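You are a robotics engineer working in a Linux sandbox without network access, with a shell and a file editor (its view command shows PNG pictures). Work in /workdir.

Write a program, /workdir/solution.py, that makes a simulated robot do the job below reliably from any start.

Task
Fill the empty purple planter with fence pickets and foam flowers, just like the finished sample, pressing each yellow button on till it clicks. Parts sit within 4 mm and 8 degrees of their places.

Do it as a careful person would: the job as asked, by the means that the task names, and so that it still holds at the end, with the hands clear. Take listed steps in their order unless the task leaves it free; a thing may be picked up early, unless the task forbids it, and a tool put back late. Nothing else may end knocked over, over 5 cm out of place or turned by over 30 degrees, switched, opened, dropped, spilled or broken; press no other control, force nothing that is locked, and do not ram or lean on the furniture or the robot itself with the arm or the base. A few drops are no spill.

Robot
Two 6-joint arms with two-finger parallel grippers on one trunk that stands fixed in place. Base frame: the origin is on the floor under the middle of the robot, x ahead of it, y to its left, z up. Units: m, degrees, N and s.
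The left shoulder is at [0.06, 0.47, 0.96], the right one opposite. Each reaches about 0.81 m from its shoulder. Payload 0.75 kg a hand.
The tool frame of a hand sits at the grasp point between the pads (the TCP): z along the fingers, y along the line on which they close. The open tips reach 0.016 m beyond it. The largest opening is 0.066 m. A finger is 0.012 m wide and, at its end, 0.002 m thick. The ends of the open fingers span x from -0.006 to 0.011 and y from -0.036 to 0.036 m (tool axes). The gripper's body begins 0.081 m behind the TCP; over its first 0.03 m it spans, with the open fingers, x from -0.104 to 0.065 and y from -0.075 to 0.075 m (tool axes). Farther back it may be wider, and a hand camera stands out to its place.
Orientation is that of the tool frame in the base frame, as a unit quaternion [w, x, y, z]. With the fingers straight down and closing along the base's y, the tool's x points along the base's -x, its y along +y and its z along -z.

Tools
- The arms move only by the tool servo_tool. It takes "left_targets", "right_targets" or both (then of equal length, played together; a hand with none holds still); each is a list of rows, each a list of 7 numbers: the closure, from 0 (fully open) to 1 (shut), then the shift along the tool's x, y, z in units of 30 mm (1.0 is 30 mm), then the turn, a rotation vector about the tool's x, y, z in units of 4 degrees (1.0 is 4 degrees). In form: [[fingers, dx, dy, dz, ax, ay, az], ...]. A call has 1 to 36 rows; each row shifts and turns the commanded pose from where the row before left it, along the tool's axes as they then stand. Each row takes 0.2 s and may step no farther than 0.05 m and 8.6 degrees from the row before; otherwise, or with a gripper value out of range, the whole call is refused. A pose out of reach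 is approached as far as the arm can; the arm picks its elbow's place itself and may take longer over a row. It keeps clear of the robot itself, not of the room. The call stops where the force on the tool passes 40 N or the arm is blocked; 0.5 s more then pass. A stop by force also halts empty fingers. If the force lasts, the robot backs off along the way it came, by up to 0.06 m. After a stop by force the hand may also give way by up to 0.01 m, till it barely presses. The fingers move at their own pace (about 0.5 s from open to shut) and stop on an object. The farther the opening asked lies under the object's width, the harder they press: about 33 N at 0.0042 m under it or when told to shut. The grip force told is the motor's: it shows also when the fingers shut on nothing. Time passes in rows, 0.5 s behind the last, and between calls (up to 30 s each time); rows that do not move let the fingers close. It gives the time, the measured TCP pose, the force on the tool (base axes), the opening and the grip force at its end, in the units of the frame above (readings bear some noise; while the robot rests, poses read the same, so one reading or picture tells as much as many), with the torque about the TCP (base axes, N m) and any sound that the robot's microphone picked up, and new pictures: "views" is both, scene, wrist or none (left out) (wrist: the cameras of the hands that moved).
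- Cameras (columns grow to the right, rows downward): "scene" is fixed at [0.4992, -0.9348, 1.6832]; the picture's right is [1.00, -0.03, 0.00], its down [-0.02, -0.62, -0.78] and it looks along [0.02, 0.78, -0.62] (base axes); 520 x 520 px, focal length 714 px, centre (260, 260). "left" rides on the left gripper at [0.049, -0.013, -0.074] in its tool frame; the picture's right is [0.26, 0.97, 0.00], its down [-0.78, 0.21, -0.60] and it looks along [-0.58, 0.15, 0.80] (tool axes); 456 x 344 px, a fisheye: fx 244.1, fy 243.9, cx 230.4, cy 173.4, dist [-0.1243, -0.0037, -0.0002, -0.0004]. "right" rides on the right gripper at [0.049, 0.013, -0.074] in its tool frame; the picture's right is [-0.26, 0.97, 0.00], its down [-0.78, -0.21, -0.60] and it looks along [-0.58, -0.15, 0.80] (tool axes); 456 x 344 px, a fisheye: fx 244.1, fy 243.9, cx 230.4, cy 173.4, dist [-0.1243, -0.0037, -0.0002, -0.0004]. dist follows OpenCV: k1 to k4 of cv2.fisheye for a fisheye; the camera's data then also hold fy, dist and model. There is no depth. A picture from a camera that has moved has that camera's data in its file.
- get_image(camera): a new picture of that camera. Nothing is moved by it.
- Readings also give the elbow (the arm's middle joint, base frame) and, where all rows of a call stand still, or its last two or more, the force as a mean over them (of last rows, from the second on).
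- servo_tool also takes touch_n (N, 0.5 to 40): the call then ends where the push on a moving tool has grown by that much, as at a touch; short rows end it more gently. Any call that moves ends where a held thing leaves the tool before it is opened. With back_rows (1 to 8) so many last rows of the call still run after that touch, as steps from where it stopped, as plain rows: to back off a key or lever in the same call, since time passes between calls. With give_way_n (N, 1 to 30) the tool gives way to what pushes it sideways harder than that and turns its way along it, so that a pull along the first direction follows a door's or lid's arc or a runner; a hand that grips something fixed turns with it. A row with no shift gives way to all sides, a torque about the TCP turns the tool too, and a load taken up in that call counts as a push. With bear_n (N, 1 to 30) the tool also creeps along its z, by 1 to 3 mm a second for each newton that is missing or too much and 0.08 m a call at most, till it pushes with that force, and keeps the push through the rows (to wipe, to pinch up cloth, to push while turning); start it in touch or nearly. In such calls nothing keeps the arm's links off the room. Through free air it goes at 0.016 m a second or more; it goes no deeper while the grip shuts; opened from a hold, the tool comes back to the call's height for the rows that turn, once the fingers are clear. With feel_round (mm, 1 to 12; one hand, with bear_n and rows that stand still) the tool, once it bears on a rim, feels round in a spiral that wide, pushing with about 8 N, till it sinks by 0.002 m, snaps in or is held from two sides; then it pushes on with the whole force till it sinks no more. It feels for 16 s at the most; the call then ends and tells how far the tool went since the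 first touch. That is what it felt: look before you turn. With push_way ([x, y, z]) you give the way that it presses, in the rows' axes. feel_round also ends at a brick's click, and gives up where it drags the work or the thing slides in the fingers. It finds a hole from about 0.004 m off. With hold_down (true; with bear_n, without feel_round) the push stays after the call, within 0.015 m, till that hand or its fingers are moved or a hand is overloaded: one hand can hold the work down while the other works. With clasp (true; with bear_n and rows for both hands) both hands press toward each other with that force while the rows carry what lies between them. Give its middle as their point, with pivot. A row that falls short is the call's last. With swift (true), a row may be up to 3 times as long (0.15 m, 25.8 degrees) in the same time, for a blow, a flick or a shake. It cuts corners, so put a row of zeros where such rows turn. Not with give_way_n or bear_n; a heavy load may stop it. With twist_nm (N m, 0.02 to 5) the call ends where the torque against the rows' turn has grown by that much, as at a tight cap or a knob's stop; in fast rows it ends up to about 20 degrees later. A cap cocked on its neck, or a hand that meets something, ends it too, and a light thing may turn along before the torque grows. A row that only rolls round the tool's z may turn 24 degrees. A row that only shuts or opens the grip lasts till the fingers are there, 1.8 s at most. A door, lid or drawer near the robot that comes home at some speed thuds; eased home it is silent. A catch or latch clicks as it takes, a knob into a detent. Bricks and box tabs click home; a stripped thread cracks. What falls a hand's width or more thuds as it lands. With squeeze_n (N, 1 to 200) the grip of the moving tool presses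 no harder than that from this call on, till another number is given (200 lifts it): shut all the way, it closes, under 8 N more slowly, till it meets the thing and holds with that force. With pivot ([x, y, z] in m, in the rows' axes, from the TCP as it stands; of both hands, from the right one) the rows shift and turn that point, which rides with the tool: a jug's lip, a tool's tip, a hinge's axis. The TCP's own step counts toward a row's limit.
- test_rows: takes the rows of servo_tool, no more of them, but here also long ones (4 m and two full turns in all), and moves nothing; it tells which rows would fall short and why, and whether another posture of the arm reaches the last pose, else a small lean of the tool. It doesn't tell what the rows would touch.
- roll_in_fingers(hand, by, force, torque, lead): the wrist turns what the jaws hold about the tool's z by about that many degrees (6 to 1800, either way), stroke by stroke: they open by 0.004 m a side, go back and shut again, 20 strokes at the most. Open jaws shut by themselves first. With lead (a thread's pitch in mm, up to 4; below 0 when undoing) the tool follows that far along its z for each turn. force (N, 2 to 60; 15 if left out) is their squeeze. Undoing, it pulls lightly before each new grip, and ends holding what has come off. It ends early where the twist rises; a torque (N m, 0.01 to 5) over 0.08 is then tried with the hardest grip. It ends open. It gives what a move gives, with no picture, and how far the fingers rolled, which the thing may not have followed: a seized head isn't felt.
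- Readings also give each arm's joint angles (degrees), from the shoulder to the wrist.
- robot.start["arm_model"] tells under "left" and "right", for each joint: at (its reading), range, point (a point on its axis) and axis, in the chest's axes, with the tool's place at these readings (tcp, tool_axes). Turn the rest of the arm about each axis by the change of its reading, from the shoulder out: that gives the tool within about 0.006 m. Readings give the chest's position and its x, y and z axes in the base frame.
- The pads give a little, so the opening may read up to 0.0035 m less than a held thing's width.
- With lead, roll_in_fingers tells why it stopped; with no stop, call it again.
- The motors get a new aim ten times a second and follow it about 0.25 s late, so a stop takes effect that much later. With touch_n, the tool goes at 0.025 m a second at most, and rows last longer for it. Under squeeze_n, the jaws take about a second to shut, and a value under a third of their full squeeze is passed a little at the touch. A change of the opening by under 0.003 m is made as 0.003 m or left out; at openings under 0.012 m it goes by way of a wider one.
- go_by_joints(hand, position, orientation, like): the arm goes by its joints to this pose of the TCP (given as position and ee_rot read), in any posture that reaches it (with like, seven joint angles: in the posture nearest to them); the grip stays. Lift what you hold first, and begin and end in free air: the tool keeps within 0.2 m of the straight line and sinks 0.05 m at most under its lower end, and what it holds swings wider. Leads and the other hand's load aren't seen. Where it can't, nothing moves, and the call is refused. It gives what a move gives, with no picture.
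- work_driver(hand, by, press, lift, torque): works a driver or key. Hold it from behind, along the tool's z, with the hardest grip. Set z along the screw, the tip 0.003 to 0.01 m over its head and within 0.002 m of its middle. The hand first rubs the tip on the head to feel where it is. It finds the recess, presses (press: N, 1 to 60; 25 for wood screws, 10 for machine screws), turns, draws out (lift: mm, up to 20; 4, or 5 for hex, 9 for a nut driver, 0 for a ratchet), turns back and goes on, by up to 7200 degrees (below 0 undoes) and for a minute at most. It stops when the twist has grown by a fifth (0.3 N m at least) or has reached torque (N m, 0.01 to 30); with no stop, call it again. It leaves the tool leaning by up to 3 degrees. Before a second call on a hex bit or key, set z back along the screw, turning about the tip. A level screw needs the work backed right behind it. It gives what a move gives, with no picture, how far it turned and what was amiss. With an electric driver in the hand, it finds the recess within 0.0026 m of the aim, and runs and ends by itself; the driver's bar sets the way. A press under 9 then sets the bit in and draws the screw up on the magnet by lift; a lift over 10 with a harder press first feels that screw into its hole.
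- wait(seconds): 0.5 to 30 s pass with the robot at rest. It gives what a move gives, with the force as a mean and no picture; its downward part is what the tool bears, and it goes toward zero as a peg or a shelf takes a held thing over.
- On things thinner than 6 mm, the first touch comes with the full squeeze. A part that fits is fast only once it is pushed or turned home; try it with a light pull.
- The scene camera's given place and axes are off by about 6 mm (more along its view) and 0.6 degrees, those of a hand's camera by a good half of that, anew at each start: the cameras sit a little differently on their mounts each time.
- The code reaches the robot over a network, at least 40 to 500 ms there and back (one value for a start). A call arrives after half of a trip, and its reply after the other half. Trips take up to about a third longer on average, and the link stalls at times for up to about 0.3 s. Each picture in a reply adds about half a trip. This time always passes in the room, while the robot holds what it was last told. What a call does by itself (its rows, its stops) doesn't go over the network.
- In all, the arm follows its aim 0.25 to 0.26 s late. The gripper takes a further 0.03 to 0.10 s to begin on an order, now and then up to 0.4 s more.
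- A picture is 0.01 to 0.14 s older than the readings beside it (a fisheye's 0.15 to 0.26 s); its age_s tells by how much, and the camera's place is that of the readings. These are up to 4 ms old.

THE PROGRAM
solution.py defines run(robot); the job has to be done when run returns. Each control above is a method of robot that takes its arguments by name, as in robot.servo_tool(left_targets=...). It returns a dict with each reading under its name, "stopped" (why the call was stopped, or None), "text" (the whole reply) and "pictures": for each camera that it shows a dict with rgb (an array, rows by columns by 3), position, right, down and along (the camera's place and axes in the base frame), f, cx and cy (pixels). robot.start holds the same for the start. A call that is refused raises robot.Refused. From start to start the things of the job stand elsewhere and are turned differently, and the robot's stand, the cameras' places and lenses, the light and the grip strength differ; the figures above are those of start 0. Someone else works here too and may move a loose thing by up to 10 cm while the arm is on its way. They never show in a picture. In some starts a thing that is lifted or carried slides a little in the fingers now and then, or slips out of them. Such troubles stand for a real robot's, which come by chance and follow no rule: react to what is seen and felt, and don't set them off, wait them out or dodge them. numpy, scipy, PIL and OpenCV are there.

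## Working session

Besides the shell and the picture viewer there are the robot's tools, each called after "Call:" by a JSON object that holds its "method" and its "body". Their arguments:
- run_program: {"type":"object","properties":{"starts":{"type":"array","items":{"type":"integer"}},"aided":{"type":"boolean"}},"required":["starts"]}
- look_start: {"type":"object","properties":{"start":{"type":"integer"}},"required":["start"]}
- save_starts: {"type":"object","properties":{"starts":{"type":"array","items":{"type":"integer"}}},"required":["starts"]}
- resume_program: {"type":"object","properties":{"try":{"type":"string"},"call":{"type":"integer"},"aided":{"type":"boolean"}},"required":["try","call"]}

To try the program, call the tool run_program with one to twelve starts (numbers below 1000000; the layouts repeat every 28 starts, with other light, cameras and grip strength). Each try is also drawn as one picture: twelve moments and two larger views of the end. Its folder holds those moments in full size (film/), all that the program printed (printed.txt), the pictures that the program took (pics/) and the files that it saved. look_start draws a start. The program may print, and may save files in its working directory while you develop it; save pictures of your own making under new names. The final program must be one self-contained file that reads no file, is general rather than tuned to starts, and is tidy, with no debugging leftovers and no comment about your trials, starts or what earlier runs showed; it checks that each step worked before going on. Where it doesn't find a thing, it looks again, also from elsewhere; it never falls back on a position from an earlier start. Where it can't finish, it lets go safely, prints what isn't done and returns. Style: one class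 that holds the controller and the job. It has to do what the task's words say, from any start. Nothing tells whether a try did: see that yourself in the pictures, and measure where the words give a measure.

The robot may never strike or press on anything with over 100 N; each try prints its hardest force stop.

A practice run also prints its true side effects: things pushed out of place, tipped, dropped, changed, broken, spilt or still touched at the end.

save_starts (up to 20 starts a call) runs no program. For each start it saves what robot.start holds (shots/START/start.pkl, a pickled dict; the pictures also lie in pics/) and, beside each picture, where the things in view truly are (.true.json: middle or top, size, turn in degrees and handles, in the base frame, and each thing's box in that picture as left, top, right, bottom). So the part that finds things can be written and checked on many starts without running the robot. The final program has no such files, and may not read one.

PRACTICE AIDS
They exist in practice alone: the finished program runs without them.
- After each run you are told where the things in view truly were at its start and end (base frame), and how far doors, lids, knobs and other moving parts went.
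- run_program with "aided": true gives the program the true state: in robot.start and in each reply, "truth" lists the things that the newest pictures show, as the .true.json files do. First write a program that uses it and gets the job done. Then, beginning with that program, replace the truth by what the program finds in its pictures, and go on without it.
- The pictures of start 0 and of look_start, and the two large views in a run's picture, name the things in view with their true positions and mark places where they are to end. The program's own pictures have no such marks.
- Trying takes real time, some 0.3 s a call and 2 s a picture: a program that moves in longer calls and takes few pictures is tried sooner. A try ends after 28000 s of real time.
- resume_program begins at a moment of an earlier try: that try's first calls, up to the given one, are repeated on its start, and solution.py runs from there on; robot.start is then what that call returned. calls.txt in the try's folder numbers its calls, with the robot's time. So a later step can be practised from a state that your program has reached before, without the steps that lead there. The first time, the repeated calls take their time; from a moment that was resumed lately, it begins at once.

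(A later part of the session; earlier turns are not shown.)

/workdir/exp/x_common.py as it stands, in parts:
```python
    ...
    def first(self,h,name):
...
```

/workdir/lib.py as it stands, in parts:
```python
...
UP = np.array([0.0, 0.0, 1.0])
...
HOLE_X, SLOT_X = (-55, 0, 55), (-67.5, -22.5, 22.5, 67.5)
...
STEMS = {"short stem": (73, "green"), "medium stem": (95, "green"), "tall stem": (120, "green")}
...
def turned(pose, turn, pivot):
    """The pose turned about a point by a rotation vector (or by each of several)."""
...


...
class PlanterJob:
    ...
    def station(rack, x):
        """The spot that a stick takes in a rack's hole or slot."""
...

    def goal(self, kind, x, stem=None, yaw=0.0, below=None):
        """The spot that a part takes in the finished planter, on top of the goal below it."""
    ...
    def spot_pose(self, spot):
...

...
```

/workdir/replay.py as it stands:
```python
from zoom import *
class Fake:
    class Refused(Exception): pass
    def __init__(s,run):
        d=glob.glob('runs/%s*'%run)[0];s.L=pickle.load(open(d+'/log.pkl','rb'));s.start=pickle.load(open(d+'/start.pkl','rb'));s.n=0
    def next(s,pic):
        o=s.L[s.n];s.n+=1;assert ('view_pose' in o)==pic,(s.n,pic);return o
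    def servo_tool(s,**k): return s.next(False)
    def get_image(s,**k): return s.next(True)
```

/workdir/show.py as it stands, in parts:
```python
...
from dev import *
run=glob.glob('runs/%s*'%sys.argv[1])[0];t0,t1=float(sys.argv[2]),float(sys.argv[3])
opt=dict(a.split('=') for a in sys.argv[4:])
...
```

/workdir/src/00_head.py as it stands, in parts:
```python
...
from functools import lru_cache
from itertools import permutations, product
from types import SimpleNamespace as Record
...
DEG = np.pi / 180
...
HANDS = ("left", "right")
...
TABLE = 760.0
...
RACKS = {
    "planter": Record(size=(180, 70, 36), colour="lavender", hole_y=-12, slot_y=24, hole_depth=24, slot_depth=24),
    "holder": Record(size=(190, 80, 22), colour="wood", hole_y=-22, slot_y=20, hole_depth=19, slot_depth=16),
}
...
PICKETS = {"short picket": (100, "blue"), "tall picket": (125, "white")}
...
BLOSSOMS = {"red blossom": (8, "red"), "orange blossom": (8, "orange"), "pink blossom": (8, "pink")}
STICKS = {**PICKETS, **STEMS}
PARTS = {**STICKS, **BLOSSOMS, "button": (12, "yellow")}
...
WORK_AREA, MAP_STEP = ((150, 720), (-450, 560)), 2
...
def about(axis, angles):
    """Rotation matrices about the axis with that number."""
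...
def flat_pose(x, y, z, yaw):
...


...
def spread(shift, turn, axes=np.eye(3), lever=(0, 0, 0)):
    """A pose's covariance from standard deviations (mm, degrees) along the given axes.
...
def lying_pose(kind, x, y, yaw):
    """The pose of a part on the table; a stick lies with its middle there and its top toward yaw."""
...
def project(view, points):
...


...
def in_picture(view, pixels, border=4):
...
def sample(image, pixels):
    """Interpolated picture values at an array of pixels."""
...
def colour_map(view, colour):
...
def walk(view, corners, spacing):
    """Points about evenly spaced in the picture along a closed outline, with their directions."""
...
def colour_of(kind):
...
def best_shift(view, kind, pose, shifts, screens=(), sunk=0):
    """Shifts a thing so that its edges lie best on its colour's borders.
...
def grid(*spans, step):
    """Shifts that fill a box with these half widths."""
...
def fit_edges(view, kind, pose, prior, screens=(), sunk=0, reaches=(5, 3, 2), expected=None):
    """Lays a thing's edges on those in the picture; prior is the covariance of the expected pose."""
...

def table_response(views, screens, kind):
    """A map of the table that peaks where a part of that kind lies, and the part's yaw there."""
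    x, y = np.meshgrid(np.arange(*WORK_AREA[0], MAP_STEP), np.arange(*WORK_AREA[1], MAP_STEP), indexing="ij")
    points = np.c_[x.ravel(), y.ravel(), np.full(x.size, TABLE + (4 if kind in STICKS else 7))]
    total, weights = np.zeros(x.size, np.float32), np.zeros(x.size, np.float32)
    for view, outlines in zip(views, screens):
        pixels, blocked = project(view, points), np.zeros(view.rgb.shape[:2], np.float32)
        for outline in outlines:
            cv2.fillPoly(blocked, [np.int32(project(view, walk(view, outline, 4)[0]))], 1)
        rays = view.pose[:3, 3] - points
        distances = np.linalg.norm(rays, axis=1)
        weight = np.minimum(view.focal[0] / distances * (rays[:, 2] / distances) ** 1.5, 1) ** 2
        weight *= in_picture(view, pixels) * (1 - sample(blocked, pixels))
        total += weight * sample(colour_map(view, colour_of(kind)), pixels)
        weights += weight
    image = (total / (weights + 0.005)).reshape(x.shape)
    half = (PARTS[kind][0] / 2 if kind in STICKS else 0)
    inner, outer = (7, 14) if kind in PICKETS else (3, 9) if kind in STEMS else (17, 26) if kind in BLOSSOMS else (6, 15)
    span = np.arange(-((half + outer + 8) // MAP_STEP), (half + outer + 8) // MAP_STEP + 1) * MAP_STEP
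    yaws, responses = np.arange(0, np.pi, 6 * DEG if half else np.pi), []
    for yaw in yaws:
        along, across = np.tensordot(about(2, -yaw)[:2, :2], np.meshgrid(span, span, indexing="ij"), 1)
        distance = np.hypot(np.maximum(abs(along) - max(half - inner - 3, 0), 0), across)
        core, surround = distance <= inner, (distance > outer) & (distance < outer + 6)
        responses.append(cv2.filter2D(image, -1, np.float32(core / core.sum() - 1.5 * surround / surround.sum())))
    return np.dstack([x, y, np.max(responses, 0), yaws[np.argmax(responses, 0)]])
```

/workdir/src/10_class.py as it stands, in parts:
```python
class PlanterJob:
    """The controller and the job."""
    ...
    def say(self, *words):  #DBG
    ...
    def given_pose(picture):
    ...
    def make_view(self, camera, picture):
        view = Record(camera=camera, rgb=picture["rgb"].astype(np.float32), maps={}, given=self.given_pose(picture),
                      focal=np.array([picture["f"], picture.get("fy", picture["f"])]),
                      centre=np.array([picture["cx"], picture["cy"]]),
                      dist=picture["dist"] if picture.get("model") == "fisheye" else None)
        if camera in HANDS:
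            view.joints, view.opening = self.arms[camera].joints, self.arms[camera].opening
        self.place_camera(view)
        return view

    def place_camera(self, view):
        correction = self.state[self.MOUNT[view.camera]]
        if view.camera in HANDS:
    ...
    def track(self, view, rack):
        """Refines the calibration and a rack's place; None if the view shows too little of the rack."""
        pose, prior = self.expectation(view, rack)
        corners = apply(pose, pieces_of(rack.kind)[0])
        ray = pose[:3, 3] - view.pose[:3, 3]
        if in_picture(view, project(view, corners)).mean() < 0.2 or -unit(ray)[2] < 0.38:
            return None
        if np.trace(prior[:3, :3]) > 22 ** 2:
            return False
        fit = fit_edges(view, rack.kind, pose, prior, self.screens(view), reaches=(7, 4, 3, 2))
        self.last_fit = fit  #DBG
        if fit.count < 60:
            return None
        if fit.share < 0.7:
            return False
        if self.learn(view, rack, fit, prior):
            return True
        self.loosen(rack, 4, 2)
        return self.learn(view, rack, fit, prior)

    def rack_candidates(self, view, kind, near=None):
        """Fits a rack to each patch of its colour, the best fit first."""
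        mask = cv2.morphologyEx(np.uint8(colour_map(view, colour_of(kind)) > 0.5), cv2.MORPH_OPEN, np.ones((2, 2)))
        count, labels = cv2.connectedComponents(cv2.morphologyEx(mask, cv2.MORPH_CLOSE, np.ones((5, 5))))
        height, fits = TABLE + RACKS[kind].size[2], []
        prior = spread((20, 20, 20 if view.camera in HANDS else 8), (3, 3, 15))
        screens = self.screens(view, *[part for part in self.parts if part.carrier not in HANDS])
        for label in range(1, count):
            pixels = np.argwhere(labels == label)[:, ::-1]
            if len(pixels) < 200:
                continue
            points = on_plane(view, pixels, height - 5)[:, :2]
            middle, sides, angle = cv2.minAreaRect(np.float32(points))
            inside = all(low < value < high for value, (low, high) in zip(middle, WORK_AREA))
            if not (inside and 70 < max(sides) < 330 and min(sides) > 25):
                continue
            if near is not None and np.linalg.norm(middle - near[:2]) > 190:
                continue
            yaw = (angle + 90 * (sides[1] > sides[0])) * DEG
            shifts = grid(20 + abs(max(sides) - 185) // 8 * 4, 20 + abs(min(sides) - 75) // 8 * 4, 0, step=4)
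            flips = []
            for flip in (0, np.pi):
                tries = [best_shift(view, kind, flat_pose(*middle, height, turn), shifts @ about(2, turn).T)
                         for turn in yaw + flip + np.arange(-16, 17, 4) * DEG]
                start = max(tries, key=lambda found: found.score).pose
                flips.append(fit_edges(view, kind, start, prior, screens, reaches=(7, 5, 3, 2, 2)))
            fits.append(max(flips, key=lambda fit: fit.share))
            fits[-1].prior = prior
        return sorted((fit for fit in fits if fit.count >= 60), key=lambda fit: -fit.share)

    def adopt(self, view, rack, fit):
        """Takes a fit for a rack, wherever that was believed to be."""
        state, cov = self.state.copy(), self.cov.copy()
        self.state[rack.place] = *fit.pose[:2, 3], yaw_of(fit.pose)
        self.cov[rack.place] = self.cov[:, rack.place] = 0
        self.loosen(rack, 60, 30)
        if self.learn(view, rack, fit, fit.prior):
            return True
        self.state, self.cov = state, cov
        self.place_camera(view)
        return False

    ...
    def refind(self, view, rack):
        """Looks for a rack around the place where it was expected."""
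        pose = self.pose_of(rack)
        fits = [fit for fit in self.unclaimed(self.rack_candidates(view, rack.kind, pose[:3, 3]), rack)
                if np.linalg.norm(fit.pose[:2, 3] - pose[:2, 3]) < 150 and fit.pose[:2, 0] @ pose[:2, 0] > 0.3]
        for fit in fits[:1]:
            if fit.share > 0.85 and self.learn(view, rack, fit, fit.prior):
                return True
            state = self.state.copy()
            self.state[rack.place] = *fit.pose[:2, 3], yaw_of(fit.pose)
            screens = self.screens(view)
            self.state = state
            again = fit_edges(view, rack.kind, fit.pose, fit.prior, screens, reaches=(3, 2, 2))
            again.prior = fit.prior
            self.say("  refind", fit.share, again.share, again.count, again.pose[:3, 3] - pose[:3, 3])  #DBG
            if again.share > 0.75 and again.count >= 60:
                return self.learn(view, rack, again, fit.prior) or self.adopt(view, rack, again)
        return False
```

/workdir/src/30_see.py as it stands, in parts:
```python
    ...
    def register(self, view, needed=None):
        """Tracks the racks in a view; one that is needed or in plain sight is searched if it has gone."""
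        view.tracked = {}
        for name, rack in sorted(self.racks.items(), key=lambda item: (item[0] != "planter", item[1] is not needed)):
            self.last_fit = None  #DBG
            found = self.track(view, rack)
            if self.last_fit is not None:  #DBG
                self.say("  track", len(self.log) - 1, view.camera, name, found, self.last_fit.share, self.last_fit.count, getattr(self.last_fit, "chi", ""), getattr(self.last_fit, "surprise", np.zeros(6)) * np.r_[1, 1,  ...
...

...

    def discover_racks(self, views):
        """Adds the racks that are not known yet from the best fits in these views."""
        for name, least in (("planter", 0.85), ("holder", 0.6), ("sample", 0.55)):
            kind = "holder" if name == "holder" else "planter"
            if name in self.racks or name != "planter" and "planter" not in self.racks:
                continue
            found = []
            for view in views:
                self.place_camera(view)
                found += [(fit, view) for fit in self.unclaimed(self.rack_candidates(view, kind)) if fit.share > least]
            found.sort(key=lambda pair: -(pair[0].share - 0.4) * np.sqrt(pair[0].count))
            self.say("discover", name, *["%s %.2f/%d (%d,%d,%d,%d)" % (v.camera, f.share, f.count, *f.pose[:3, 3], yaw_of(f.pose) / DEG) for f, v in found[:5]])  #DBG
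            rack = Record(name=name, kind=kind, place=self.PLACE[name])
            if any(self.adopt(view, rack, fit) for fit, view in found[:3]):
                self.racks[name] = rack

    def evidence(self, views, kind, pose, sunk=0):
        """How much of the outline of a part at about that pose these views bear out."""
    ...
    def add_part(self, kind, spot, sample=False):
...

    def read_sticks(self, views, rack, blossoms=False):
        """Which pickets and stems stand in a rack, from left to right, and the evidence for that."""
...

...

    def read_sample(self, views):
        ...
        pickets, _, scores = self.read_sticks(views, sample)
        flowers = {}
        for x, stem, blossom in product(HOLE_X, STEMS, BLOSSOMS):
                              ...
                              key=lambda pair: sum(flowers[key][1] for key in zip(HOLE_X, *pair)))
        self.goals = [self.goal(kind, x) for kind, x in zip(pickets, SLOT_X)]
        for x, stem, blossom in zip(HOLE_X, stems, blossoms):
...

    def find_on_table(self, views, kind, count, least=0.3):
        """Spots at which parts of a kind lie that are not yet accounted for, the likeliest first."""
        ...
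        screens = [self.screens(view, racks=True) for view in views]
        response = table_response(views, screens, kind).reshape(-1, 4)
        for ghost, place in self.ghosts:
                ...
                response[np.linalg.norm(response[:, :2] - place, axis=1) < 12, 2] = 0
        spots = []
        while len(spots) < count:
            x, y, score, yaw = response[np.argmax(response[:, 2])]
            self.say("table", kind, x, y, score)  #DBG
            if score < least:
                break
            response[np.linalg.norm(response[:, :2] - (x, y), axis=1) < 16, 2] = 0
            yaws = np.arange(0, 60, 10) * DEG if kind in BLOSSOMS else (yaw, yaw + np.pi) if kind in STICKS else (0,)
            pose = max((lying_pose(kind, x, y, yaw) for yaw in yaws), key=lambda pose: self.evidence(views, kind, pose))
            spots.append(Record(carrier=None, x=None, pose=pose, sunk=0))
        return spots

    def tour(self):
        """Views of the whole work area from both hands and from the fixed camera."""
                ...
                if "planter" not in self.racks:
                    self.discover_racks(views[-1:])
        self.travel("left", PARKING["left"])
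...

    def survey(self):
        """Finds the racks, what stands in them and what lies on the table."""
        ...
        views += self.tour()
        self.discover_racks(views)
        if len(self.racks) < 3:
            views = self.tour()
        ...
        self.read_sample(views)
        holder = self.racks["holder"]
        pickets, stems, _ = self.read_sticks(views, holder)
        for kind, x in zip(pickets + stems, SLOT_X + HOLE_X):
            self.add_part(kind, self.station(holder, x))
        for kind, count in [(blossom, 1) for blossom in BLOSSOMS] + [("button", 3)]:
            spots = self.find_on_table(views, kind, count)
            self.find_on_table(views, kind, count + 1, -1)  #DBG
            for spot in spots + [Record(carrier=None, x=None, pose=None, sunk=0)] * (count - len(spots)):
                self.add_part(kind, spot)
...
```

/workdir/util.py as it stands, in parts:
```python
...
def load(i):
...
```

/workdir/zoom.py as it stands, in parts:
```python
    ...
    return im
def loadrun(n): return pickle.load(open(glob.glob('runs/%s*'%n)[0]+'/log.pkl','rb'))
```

View /workdir/v/a.png

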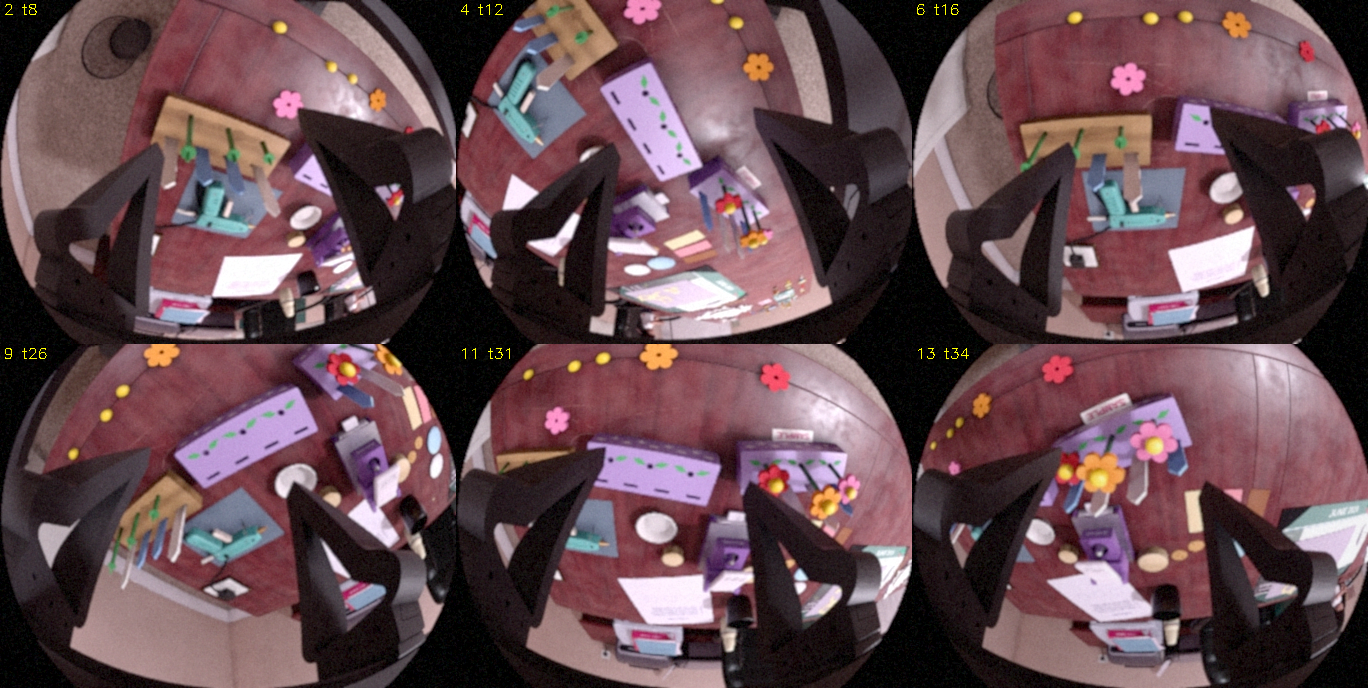

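```bash
cd /workdir && python3 - <<'EOF'
import re
p='src/00_head.py';s=open(p).read()
i=s.index('def table_response')
s=s[:i]+'''def plan_view(views, screens, colour, height):
    """Points that cover the work area at a height, and how much of a colour the views show there."""
    x, y = np.meshgrid(np.arange(*WORK_AREA[0], MAP_STEP), np.arange(*WORK_AREA[1], MAP_STEP), indexing="ij")
    points = np.c_[x.ravel(), y.ravel(), np.full(x.size, height)]
    total, weights = np.zeros(x.size, np.float32), np.zeros(x.size, np.float32)
    for view, outlines in zip(views, screens):
        pixels, blocked = project(view, points), np.zeros(view.rgb.shape[:2], np.float32)
        for outline in outlines:
            cv2.fillPoly(blocked, [np.int32(project(view, walk(view, outline, 4)[0]))], 1)
        rays = view.pose[:3, 3] - points
        distances = np.linalg.norm(rays, axis=1)
        weight = np.minimum(view.focal[0] / distances * (np.maximum(rays[:, 2], 0) / distances) ** 1.5, 1) ** 2
        weight *= in_picture(view, pixels) * (1 - sample(blocked, pixels))
        total += weight * sample(colour_map(view, colour), pixels)
        weights += weight
    return points, (total / (weights + 0.005)).reshape(x.shape)


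def sightings(views, screens, kind, least):
    """Yields x, y, yaw and score of patches that have a thing's colour and outline, the best first."""
    if kind in RACKS:
        length, width, height = RACKS[kind].size
        core, margin, strictness = (length / 2 - 8, width / 2 - 8, 5), 11, 0.7
    elif kind in STICKS:
        height, radius = 4, 7 if kind in PICKETS else 3
        core, margin, strictness = (PARTS[kind][0] / 2 - radius - 3, 0, radius), 6.5, 1.5
    else:
        height, core, margin, strictness = 7, (0, 0, 17 if kind in BLOSSOMS else 6), 9, 1.5
    points, image = plan_view(views, screens, colour_of(kind), TABLE + height)
    half = (np.hypot(*core[:2]) + core[2] + margin + 8) // MAP_STEP
    offsets = np.meshgrid(*[np.arange(-half, half + 1) * MAP_STEP] * 2, indexing="ij")
    yaws, responses = np.arange(0, np.pi, 6 * DEG if core[0] else np.pi), []
    for yaw in yaws:
        along, across = abs(np.tensordot(about(2, -yaw)[:2, :2], offsets, 1))
        distance = np.hypot(np.maximum(along - core[0], 0), np.maximum(across - core[1], 0)) - core[2]
        inside, around = distance <= 0, (distance > margin) & (distance < margin + 6)
        responses.append(cv2.filter2D(image, -1, np.float32(inside / inside.sum() - strictness * around / around.sum())))
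    scores, yaws = np.max(responses, 0).ravel(), yaws[np.argmax(responses, 0)].ravel()
    while scores.max() > least:
        best = np.argmax(scores)
        yield *points[best, :2], yaws[best], scores[best]
        scores[np.linalg.norm(points - points[best], axis=1) < max(16, 0.8 * core[0] + 1.5 * core[2])] = -1
'''
s=s.replace("from itertools import permutations, product","from itertools import islice, permutations, product")
open(p,'w').write(s)

p='src/10_class.py';s=open(p).read()
i=s.index('    def rack_candidates');k=s.index('    def adopt')
s=s[:i]+'''    def rack_candidates(self, view, kind, near=None):
        """Fits a rack to each likely patch of its colour, the best fit first."""
        prior = spread((20, 20, 20 if view.camera in HANDS else 8), (3, 3, 15))
        screens = self.screens(view, *[part for part in self.parts if part.carrier not in HANDS])
        fits = []
        for x, y, yaw, _ in islice(sightings([view], [screens], kind, 0.25), 4):
            if near is not None and np.linalg.norm(near[:2] - (x, y)) > 170:
                continue
            flips = []
            for flip in (0, np.pi):
                tries = [best_shift(view, kind, flat_pose(x, y, TABLE + RACKS[kind].size[2], turn),
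                                    grid(28, 20, 0, step=4) @ about(2, turn).T, screens)
                         for turn in yaw + flip + np.arange(-12, 13, 4) * DEG]
                start = max(tries, key=lambda found: found.score).pose
                flips.append(fit_edges(view, kind, start, prior, screens, reaches=(7, 5, 3, 2, 2)))
            fits.append(max(flips, key=lambda fit: fit.share))
            fits[-1].prior = prior
        return sorted((fit for fit in fits if fit.count >= 50), key=lambda fit: -fit.share)

'''+s[k:]
s=s.replace("if fit.count < 60:\n            return None","if fit.count < 40:\n            return None")
s=s.replace("again.count >= 60","again.count >= 40")
open(p,'w').write(s)

p='src/30_see.py';s=open(p).read()
s=s.replace('''        view.tracked = {}
        for name, rack in sorted(self.racks.items(), key=lambda item: (item[0] != "planter", item[1] is not needed)):
''','''        self.place_camera(view)
        for name, rack in sorted(self.racks.items(), key=lambda item: (item[0] != "planter", item[1] is not needed)):
            if name in view.tracked:
                continue
''')
s=s.replace('''            if any(self.adopt(view, rack, fit) for fit, view in found[:3]):
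                self.racks[name] = rack
''','''            for fit, view in found[:3]:
                if self.adopt(view, rack, fit):
                    self.racks[name], view.tracked[name] = rack, True
                    for other in views[::-1]:
                        self.register(other)
                    break
''')
i=s.index('        response = table_response');k=s.index('    def tour')
s=s[:i]+'''        spots = []
        for x, y, yaw, score in sightings(views, screens, kind, least):
            self.say("table", kind, x, y, score)  #DBG
            if any(ghost == kind and np.linalg.norm(place - (x, y)) < 14 for ghost, place in self.ghosts):
                continue
            yaws = np.arange(0, 60, 10) * DEG if kind in BLOSSOMS else (yaw, yaw + np.pi) if kind in STICKS else (0,)
            pose = max((lying_pose(kind, x, y, yaw) for yaw in yaws), key=lambda pose: self.evidence(views, kind, pose))
            spots.append(Record(carrier=None, x=None, pose=pose, sunk=0))
            if len(spots) == count:
                break
        return spots

'''+s[k:]
s=s.replace("            self.find_on_table(views, kind, count + 1, -1)  #DBG\n","")
s=s.replace("self.discover_racks(views[-1:])","self.discover_racks(views, views[-1:], (\"planter\",))")
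s=s.replace('''    def discover_racks(self, views):
        """Adds the racks that are not known yet from the best fits in these views."""
        for name, least in (("planter", 0.85), ("holder", 0.6), ("sample", 0.55)):
            kind = "holder" if name == "holder" else "planter"
''','''    def discover_racks(self, views, searched, names=("planter", "holder", "sample")):
        """Adds racks that are not known yet from the best fits in the searched views."""
        for name in names:
            kind, least = "holder" if name == "holder" else "planter", 0.85 if name == "planter" else 0.55
''').replace('''            for view in views:
                self.place_camera(view)
                found +=''','''            for view in searched:
                self.place_camera(view)
                found +=''').replace("self.discover_racks(views)\n","self.discover_racks(views, views)\n")
open(p,'w').write(s)
p='src/10_class.py';s=open(p).read()
s=s.replace("maps={}, given=self.given_pose(picture),","maps={}, tracked={},\n                      given=self.given_pose(picture),")
open(p,'w').write(s)
EOF
cat > t4.py <<'EOF'
from replay import *
for r in sys.argv[1:]:
    j=PlanterJob(Fake(r));t=time.time();j.survey();print('cpu',time.time()-t)
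EOF
python3 t4.py 014_start8 | cut -c1-180
```

```text
discover planter
discover planter right 0.97/172 (465,91,796,-95)
  track 4 right planter None 1.0 31  [0. 0. 0. 0. 0. 0.]
  track 6 right planter True 0.96 52 0.76 [-0.23  1.08  0.92  0.25 -0.78  0.09]
  track 11 left planter True 0.98 206 1.64 [-0.08 -2.06  0.34 -0.46 -0.01 -0.  ]
  track 13 left planter None 1.0 6  [0. 0. 0. 0. 0. 0.]
discover holder scene 0.74/127 (456,-139,789,-89) right 0.74/90 (467,-123,781,-90) right 0.61/127 (467,-126,781,-90) right 0.63/83 (467,-124,783,-90) left 0.57/81 (465,-121,783,-90
  refind 0.57 0.53 81 [ 9.3  20.73  2.74]
  refind 0.74 0.74 90 [11.87 17.31 -0.6 ]
  refind 0.61 0.6 127 [12.36 14.95 -0.19]
  track 15 right planter None 0.95 21  [0. 0. 0. 0. 0. 0.]
  refind 0.63 0.61 83 [11.61 16.83  1.39]
  track 15 left planter True 0.96 191 0.77 [-0.49 -0.42  0.62  0.1  -0.32 -0.01]
discover sample left 0.77/114 (411,308,794,-75) left 0.69/162 (408,305,799,-76) right 0.66/128 (410,304,797,-76) right 0.57/69 (394,355,800,-75)
  track 15 left sample False 0.47 195  [0. 0. 0. 0. 0. 0.]
  refind 0.46 0.46 194 [-0.84 -2.67 -2.07]
  track 15 left sample False 0.7 164  [0. 0. 0. 0. 0. 0.]
  refind 0.69 0.69 162 [-2.22 -2.16  3.71]
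  track 15 left sample False 0.53 73  [0. 0. 0. 0. 0. 0.]
  track 15 right sample True 0.8 65 1.53 [-1.87 -0.6   0.74  0.61 -0.51  0.44]
  track 15 right sample False 0.66 128  [0. 0. 0. 0. 0. 0.]
  refind 0.66 0.67 128 [ 0.76 -2.68  0.83]
  track 15 right sample None 0.0 0  [0. 0. 0. 0. 0. 0.]
  track 15 right sample False 0.56 54  [0. 0. 0. 0. 0. 0.]
sticks sample sp-67:-1 sp-22:-20 sp22:-23 sp67:12 tp-67:-13 tp-22:7 tp22:15 tp67:-16 ss-55:-15 ss0:-13 ss55:-17 ms-55:-20 ms0:-20 ms55:-22 ts-55:-26 ts0:-26 ts55:-29
flower -55 medium stem pink blossom 33.91 0.0 -16
flower 0 tall stem orange blossom 33.63 0.0 -25
flower 55 short stem red blossom 37.7 0.0 -22
sticks holder sp-67:-21 sp-22:-11 sp22:-10 sp67:-17 tp-67:-27 tp-22:-25 tp22:-18 tp67:-17 ss-55:-5 ss0:-4 ss55:-3 ms-55:-5 ms0:4 ms55:-2 ts-55:-9 ts0:7 ts55:3
table red blossom 284.0 242.0 0.98718584
table orange blossom 284.0 90.0 0.9825454
table pink blossom 378.0 -58.0 0.9787691
table button 284.0 16.0 0.9851215
table button 290.0 -30.0 0.983777
table button 282.0 -126.0 0.975563
cpu 13.234045028686523
```

```bash
cd /workdir && python3 - <<'EOF'
p='src/30_see.py';s=open(p).read()
s=s.replace("found.sort(key=lambda pair: -(pair[0].share - 0.4) * np.sqrt(pair[0].count))","found.sort(key=lambda pair: (pair[1].camera not in HANDS, -(pair[0].share - 0.4) * np.sqrt(pair[0].count)))")
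i=s.index('    def read_sticks');k=s.index('        flowers = {}')
s=s[:i]+'''    def read_sticks(self, views, rack):
        """The kinds and spots of the pickets and stems that stand in a rack, from left to right."""
        found, sticks = {}, []
        for kinds, row, leans in ((2 * list(PICKETS), SLOT_X, (0, -4, 4)), (list(STEMS), HOLE_X, (0,))):
            for kind, x, lean in product(set(kinds), row, leans):
                spot = self.station(rack, x)
                spot.pose = turned(spot.pose, np.array([lean * DEG, 0, 0]), spot.pose[:3, 3] + spot.sunk / 2 * UP)
                score = self.evidence(views, kind, self.spot_pose(spot), spot.sunk)
                if score > found.get((kind, x), (-np.inf,))[0]:
                    found[kind, x] = score, spot
            order = max(permutations(kinds), key=lambda order: sum(found[key][0] for key in zip(order, row)))
            sticks += [(kind, found[kind, x][1]) for kind, x in zip(order, row)]
        self.say("sticks", rack.name, *["%s%d:%d" % (k[0] + k.split()[1][0], x, v[0]) for (k, x), v in found.items()])  #DBG
        return sticks

    def read_sample(self, views):
        """Sets the goals after the sample."""
        sample = self.racks["sample"]
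'''+s[k:]
s=s.replace("self.goals = [self.goal(kind, x) for kind, x in zip(pickets, SLOT_X)]","self.goals = [self.goal(kind, spot.x) for kind, spot in self.read_sticks(views, sample) if kind in PICKETS]")
s=s.replace('''        holder = self.racks["holder"]
        pickets, stems, _ = self.read_sticks(views, holder)
        for kind, x in zip(pickets + stems, SLOT_X + HOLE_X):
            self.add_part(kind, self.station(holder, x))
''','''        for kind, spot in self.read_sticks(views, self.racks["holder"]):
            self.add_part(kind, spot)
''')
open(p,'w').write(s)
p='src/10_class.py';s=open(p).read()
s=s.replace('''        if fit.share < 0.7:
            return False''','''        if fit.share < (0.7 if self.goals or rack.name == "planter" else 0.58):  # unknown things hide edges
            return False''')
open(p,'w').write(s)
EOF
python3 t4.py 014_start8 014_start1 014_start12 014_start18| grep -v "table\|planter \(True\|None\)" | cut -c1-180
```

```text
discover planter
discover planter right 0.97/172 (465,91,796,-95)
discover holder right 0.74/90 (467,-123,781,-90) right 0.61/127 (467,-126,781,-90) right 0.63/83 (467,-124,783,-90) left 0.57/81 (465,-121,783,-90) scene 0.74/127 (456,-139,789,-89
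  track 15 left holder None 0.0 0  [0. 0. 0. 0. 0. 0.]
  track 15 left holder None 0.0 0  [0. 0. 0. 0. 0. 0.]
  track 15 left holder False 0.56 81  [0. 0. 0. 0. 0. 0.]
  refind 0.57 0.53 81 [-2.77  3.38  2.85]
  track 15 right holder True 0.67 81 2.49 [-2.   -0.13  3.09 -0.13 -0.48 -0.3 ]
  track 15 right holder True 0.58 127 5.19 [ 0.36 -2.57 -0.06  0.04 -0.08  0.01]
  track 15 right holder True 0.62 84 1.7 [-0.92  0.74  0.72  0.06 -0.01  0.08]
  track 15 left holder None 0.0 0  [0. 0. 0. 0. 0. 0.]
discover sample left 0.78/114 (410,305,795,-75) left 0.69/162 (408,303,798,-76) right 0.64/128 (408,301,796,-75) right 0.57/70 (393,351,799,-75)
  track 15 left sample False 0.47 194  [0. 0. 0. 0. 0. 0.]
  refind 0.46 0.46 194 [ 2.18 -1.81 -1.1 ]
  track 15 left sample True 0.7 164 1.76 [ 0.28  0.49 -0.57 -0.57  0.4  -0.07]
  track 15 left sample False 0.53 73  [0. 0. 0. 0. 0. 0.]
  track 15 right sample True 0.79 67 1.99 [-1.7  -1.22 -0.58  0.3  -0.23  0.35]
  track 15 right sample True 0.66 128 3.43 [ 0.68 -1.21  0.16  0.28 -0.48 -0.14]
  track 15 right sample None 0.0 0  [0. 0. 0. 0. 0. 0.]
  track 15 right sample False 0.54 56  [0. 0. 0. 0. 0. 0.]
sticks sample sp-67:0 sp-22:-19 sp22:-22 sp67:15 tp-67:-13 tp-22:7 tp22:17 tp67:-14 ss-55:-15 ss0:-14 ss55:-16 ms-55:-20 ms0:-20 ms55:-21 ts-55:-25 ts0:-27 ts55:-29
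flower -55 medium stem pink blossom 33.46 0.0 -23
flower 0 tall stem orange blossom 36.11 0.0 -26
flower 55 short stem red blossom 42.07 0.0 -20
sticks holder sp-67:-31 sp-22:32 sp22:30 sp67:-13 tp-67:37 tp-22:6 tp22:0 tp67:25 ss-55:34 ss0:12 ss55:8 ms-55:9 ms0:51 ms55:22 ts-55:2 ts0:33 ts55:63
cpu 11.841813325881958
discover planter
discover planter right 0.97/194 (370,136,790,-177)
discover holder right 0.66/132 (462,-33,783,-78) right 0.73/79 (463,-32,782,-78) right 0.61/128 (462,-33,782,-78) right 0.61/82 (225,143,785,-89) left 0.58/103 (460,-33,786,-78)
  refind 0.63 0.64 78 [ 7.92  9.42 -1.73]
  track 15 left holder None 0.0 0  [0. 0. 0. 0. 0. 0.]
  track 15 left holder None 0.88 25  [0. 0. 0. 0. 0. 0.]
  track 15 left holder True 0.58 103 2.15 [-1.45 -1.38  1.96 -0.39  0.17 -0.27]
  track 15 right holder True 0.62 128 0.94 [ 0.13  0.68  0.22 -0.31  0.38 -0.03]
  track 15 right holder False 0.48 81  [0. 0. 0. 0. 0. 0.]
  refind 0.51 0.51 83 [  5.68   6.45 -10.07]
  track 15 right holder True 0.73 79 1.34 [ 0.4   0.46  0.14 -0.05  0.26 -0.17]
  track 15 left holder None 0.83 23  [0. 0. 0. 0. 0. 0.]
discover sample right 0.73/83 (459,152,803,-176) scene 0.60/179 (429,508,796,-72)
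  track 15 left sample False 0.33 73  [0. 0. 0. 0. 0. 0.]
  track 15 left sample False 0.37 207  [0. 0. 0. 0. 0. 0.]
  track 15 left sample False 0.39 204  [0. 0. 0. 0. 0. 0.]
  track 15 right sample True 0.73 41 0.38 [ 0.48 -0.01  0.08 -0.04  0.19  0.21]
  track 15 right sample False 0.37 206  [0. 0. 0. 0. 0. 0.]
  track 15 right sample None 0.0 15  [0. 0. 0. 0. 0. 0.]
  track 15 left sample False 0.35 164  [0. 0. 0. 0. 0. 0.]
sticks sample sp-67:-17 sp-22:-18 sp22:-23 sp67:-29 tp-67:-16 tp-22:-10 tp22:-19 tp67:-18 ss-55:-15 ss0:-12 ss55:-4 ms-55:-22 ms0:-20 ms55:-8 ts-55:-32 ts0:-29 ts55:-17
flower -55 tall stem orange blossom -35.04 20.0 -35
flower 0 medium stem red blossom -39.48 -20.0 -39
flower 55 short stem pink blossom -51.12 10.0 -51
sticks holder sp-67:-22 sp-22:30 sp22:43 sp67:-30 tp-67:4 tp-22:29 tp22:25 tp67:48 ss-55:22 ss0:10 ss55:16 ms-55:2 ms0:52 ms55:30 ts-55:-1 ts0:20 ts55:90
cpu 12.708195447921753
discover planter
discover planter right 0.98/176 (438,113,801,-94)
  refind 0.37 0.36 113 [-49.72  11.83  -4.88]
discover holder right 0.67/136 (445,-125,780,-83) right 0.60/136 (449,-126,783,-83) right 0.61/123 (447,-126,781,-83) left 0.57/76 (445,-123,783,-83)
  refind 0.54 0.55 103 [-14.81  38.6   -2.16]
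  track 15 left holder None 0.0 0  [0. 0. 0. 0. 0. 0.]
  track 15 left holder None 0.85 26  [0. 0. 0. 0. 0. 0.]
  track 15 left holder False 0.55 74  [0. 0. 0. 0. 0. 0.]
  refind 0.57 0.58 78 [-1.02  2.28  2.18]
  track 15 right holder True 0.68 72 0.26 [ 0.42  0.5  -0.2   0.17  0.18  0.11]
  track 15 right holder True 0.62 136 5.81 [ 3.68 -0.84  1.75  0.06  0.06 -0.19]
  track 15 right holder True 0.61 123 0.7 [ 0.08 -0.35  0.17  0.02 -0.06 -0.01]
  track 15 left holder None 0.54 39  [0. 0. 0. 0. 0. 0.]
discover sample left 0.78/129 (426,394,798,-73) left 0.59/254 (428,395,796,-73) left 0.59/130 (427,396,796,-73)
  track 15 left sample True 0.59 254 0.53 [ 0.89 -0.37 -0.37 -0.08  0.19  0.1 ]
  track 15 left sample None 0.79 14  [0. 0. 0. 0. 0. 0.]
  track 15 right sample None 0.0 0  [0. 0. 0. 0. 0. 0.]
  track 15 right sample True 0.64 126 1.42 [-0.16 -1.38 -0.66  0.13 -0.28  0.18]
  track 15 right sample None 0.0 0  [0. 0. 0. 0. 0. 0.]
  track 15 left sample True 0.6 131 1.58 [-0.06  0.45 -0.03 -0.18 -0.62 -0.03]
sticks sample sp-67:1 sp-22:-17 sp22:-14 sp67:29 tp-67:-17 tp-22:0 tp22:5 tp67:-14 ss-55:-9 ss0:-2 ss55:-6 ms-55:-14 ms0:-1 ms55:-9 ts-55:-20 ts0:-2 ts55:-15
flower -55 medium stem pink blossom 14.96 5.0 -16
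flower 0 tall stem orange blossom 24.97 0.0 -23
flower 55 short stem red blossom 44.85 0.0 -18
sticks holder sp-67:-25 sp-22:63 sp22:42 sp67:-25 tp-67:67 tp-22:2 tp22:-8 tp67:49 ss-55:53 ss0:13 ss55:16 ms-55:20 ms0:49 ms55:27 ts-55:11 ts0:22 ts55:61
cpu 11.477574586868286
discover planter
discover planter right 0.97/194 (370,136,790,-177)
discover holder right 0.66/132 (462,-33,783,-78) right 0.73/79 (463,-32,782,-78) right 0.61/128 (462,-33,782,-78) right 0.61/82 (225,143,785,-89) left 0.58/103 (460,-33,786,-78)
  refind 0.63 0.64 78 [ 7.92  9.42 -1.73]
  track 15 left holder None 0.0 0  [0. 0. 0. 0. 0. 0.]
  track 15 left holder None 0.88 25  [0. 0. 0. 0. 0. 0.]
  track 15 left holder True 0.58 103 2.15 [-1.45 -1.38  1.96 -0.39  0.17 -0.27]
  track 15 right holder True 0.62 128 0.94 [ 0.13  0.68  0.22 -0.31  0.38 -0.03]
  track 15 right holder False 0.48 81  [0. 0. 0. 0. 0. 0.]
  refind 0.51 0.51 83 [  5.68   6.45 -10.07]
  track 15 right holder True 0.73 79 1.34 [ 0.4   0.46  0.14 -0.05  0.26 -0.17]
  track 15 left holder None 0.83 23  [0. 0. 0. 0. 0. 0.]
discover sample right 0.73/83 (459,152,803,-176) scene 0.60/179 (429,508,796,-72)
  track 15 left sample False 0.33 73  [0. 0. 0. 0. 0. 0.]
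  track 15 left sample False 0.37 207  [0. 0. 0. 0. 0. 0.]
  track 15 left sample False 0.39 204  [0. 0. 0. 0. 0. 0.]
  track 15 right sample True 0.73 41 0.38 [ 0.48 -0.01  0.08 -0.04  0.19  0.21]
  track 15 right sample False 0.37 206  [0. 0. 0. 0. 0. 0.]
  track 15 right sample None 0.0 15  [0. 0. 0. 0. 0. 0.]
  track 15 left sample False 0.35 164  [0. 0. 0. 0. 0. 0.]
sticks sample sp-67:-17 sp-22:-18 sp22:-23 sp67:-29 tp-67:-16 tp-22:-10 tp22:-19 tp67:-18 ss-55:-15 ss0:-12 ss55:-4 ms-55:-22 ms0:-20 ms55:-8 ts-55:-32 ts0:-29 ts55:-17
flower -55 tall stem orange blossom -35.04 20.0 -35
flower 0 medium stem red blossom -39.48 -20.0 -39
flower 55 short stem pink blossom -51.12 10.0 -51
sticks holder sp-67:-22 sp-22:30 sp22:43 sp67:-30 tp-67:4 tp-22:29 tp22:25 tp67:48 ss-55:22 ss0:10 ss55:16 ms-55:2 ms0:52 ms55:30 ts-55:-1 ts0:20 ts55:90
cpu 12.46672248840332
```

```bash
cd /workdir && sed -i "s/glob.glob('runs\/%s\*'%run)\[0\]/sorted(glob.glob('runs\/%s*'%run))[0]/" replay.py && sed -i "s/glob.glob('runs\/%s\*'%sys.argv\[1\])\[0\]/sorted(glob.glob('runs\/%s*'%sys.argv[1]))[0]/" show.py && sed -i "s/glob.glob('runs\/%s\*'%n)\[0\]/sorted(glob.glob('runs\/%s*'%n))[0]/" zoom.py && python3 show.py 014_start18 0 100 c=3 o=0 n=6; python3 - <<'EOF'
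import util,numpy as np
for i in range(28):
    s,T=util.load(i);D={}
    for c in T:
        for t in T[c]: D[t['name']]=t
    f=lambda n:(tuple(np.round(np.array(D[n]['centre'][:2])*1e3).astype(int).tolist())+(int(D[n]['yaw']),)) if n in D else None
    print(i,f('doll planter'),f('sample planter'),f('stick holder'),end=' | ' if i%2==0 else '\n')
EOF
```

```text
6
0 (496, 136, -87) (472, 380, -120) (499, -90, -82) | 1 (332, 41, 171) None (450, -135, -90)
2 (429, 113, -96) None (438, -140, -82) | 3 (452, 106, -80) None (458, -148, -89)
4 (386, 80, -95) (437, 400, -97) (461, -137, -83) | 5 (455, 91, -79) (365, 380, -104) None
6 (495, 176, 91) (441, 409, -99) (511, -90, -95) | 7 (476, 83, -96) None (468, -158, -89)
8 (453, 90, -96) (405, 299, -76) (471, -131, -90) | 9 (451, 140, 88) None (431, -135, -77)
10 (473, 145, 74) None (481, -97, -109) | 11 (449, 119, -86) None None
12 (437, 104, -90) (419, 396, -73) (454, -124, -82) | 13 (445, -17, -99) (350, 274, -101) None
14 (517, 178, -82) (437, 436, -71) (513, -98, -90) | 15 (510, 32, -74) (460, 319, -66) None
16 (449, 68, -95) None (463, -144, -89) | 17 (481, 77, 112) (412, 349, -117) (497, -170, -89)
18 (374, 153, -178) None (461, -36, -79) | 19 (471, -27, -96) (340, 285, -83) (428, -242, -93)
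20 (467, 81, 88) None (466, -131, -89) | 21 (433, 89, -87) (457, 316, -95) (451, -124, -96)
22 (457, 86, -73) None (441, -123, -91) | 23 (467, 147, -78) None (362, -91, -104)
24 (478, 124, -94) None (455, -113, -94) | 25 (480, 113, -88) (442, 342, -88) (400, -100, -84)
26 (482, 4, -91) (436, 318, -68) None | 27 (420, 49, -94) (386, 323, -110) (428, -157, -94)
```

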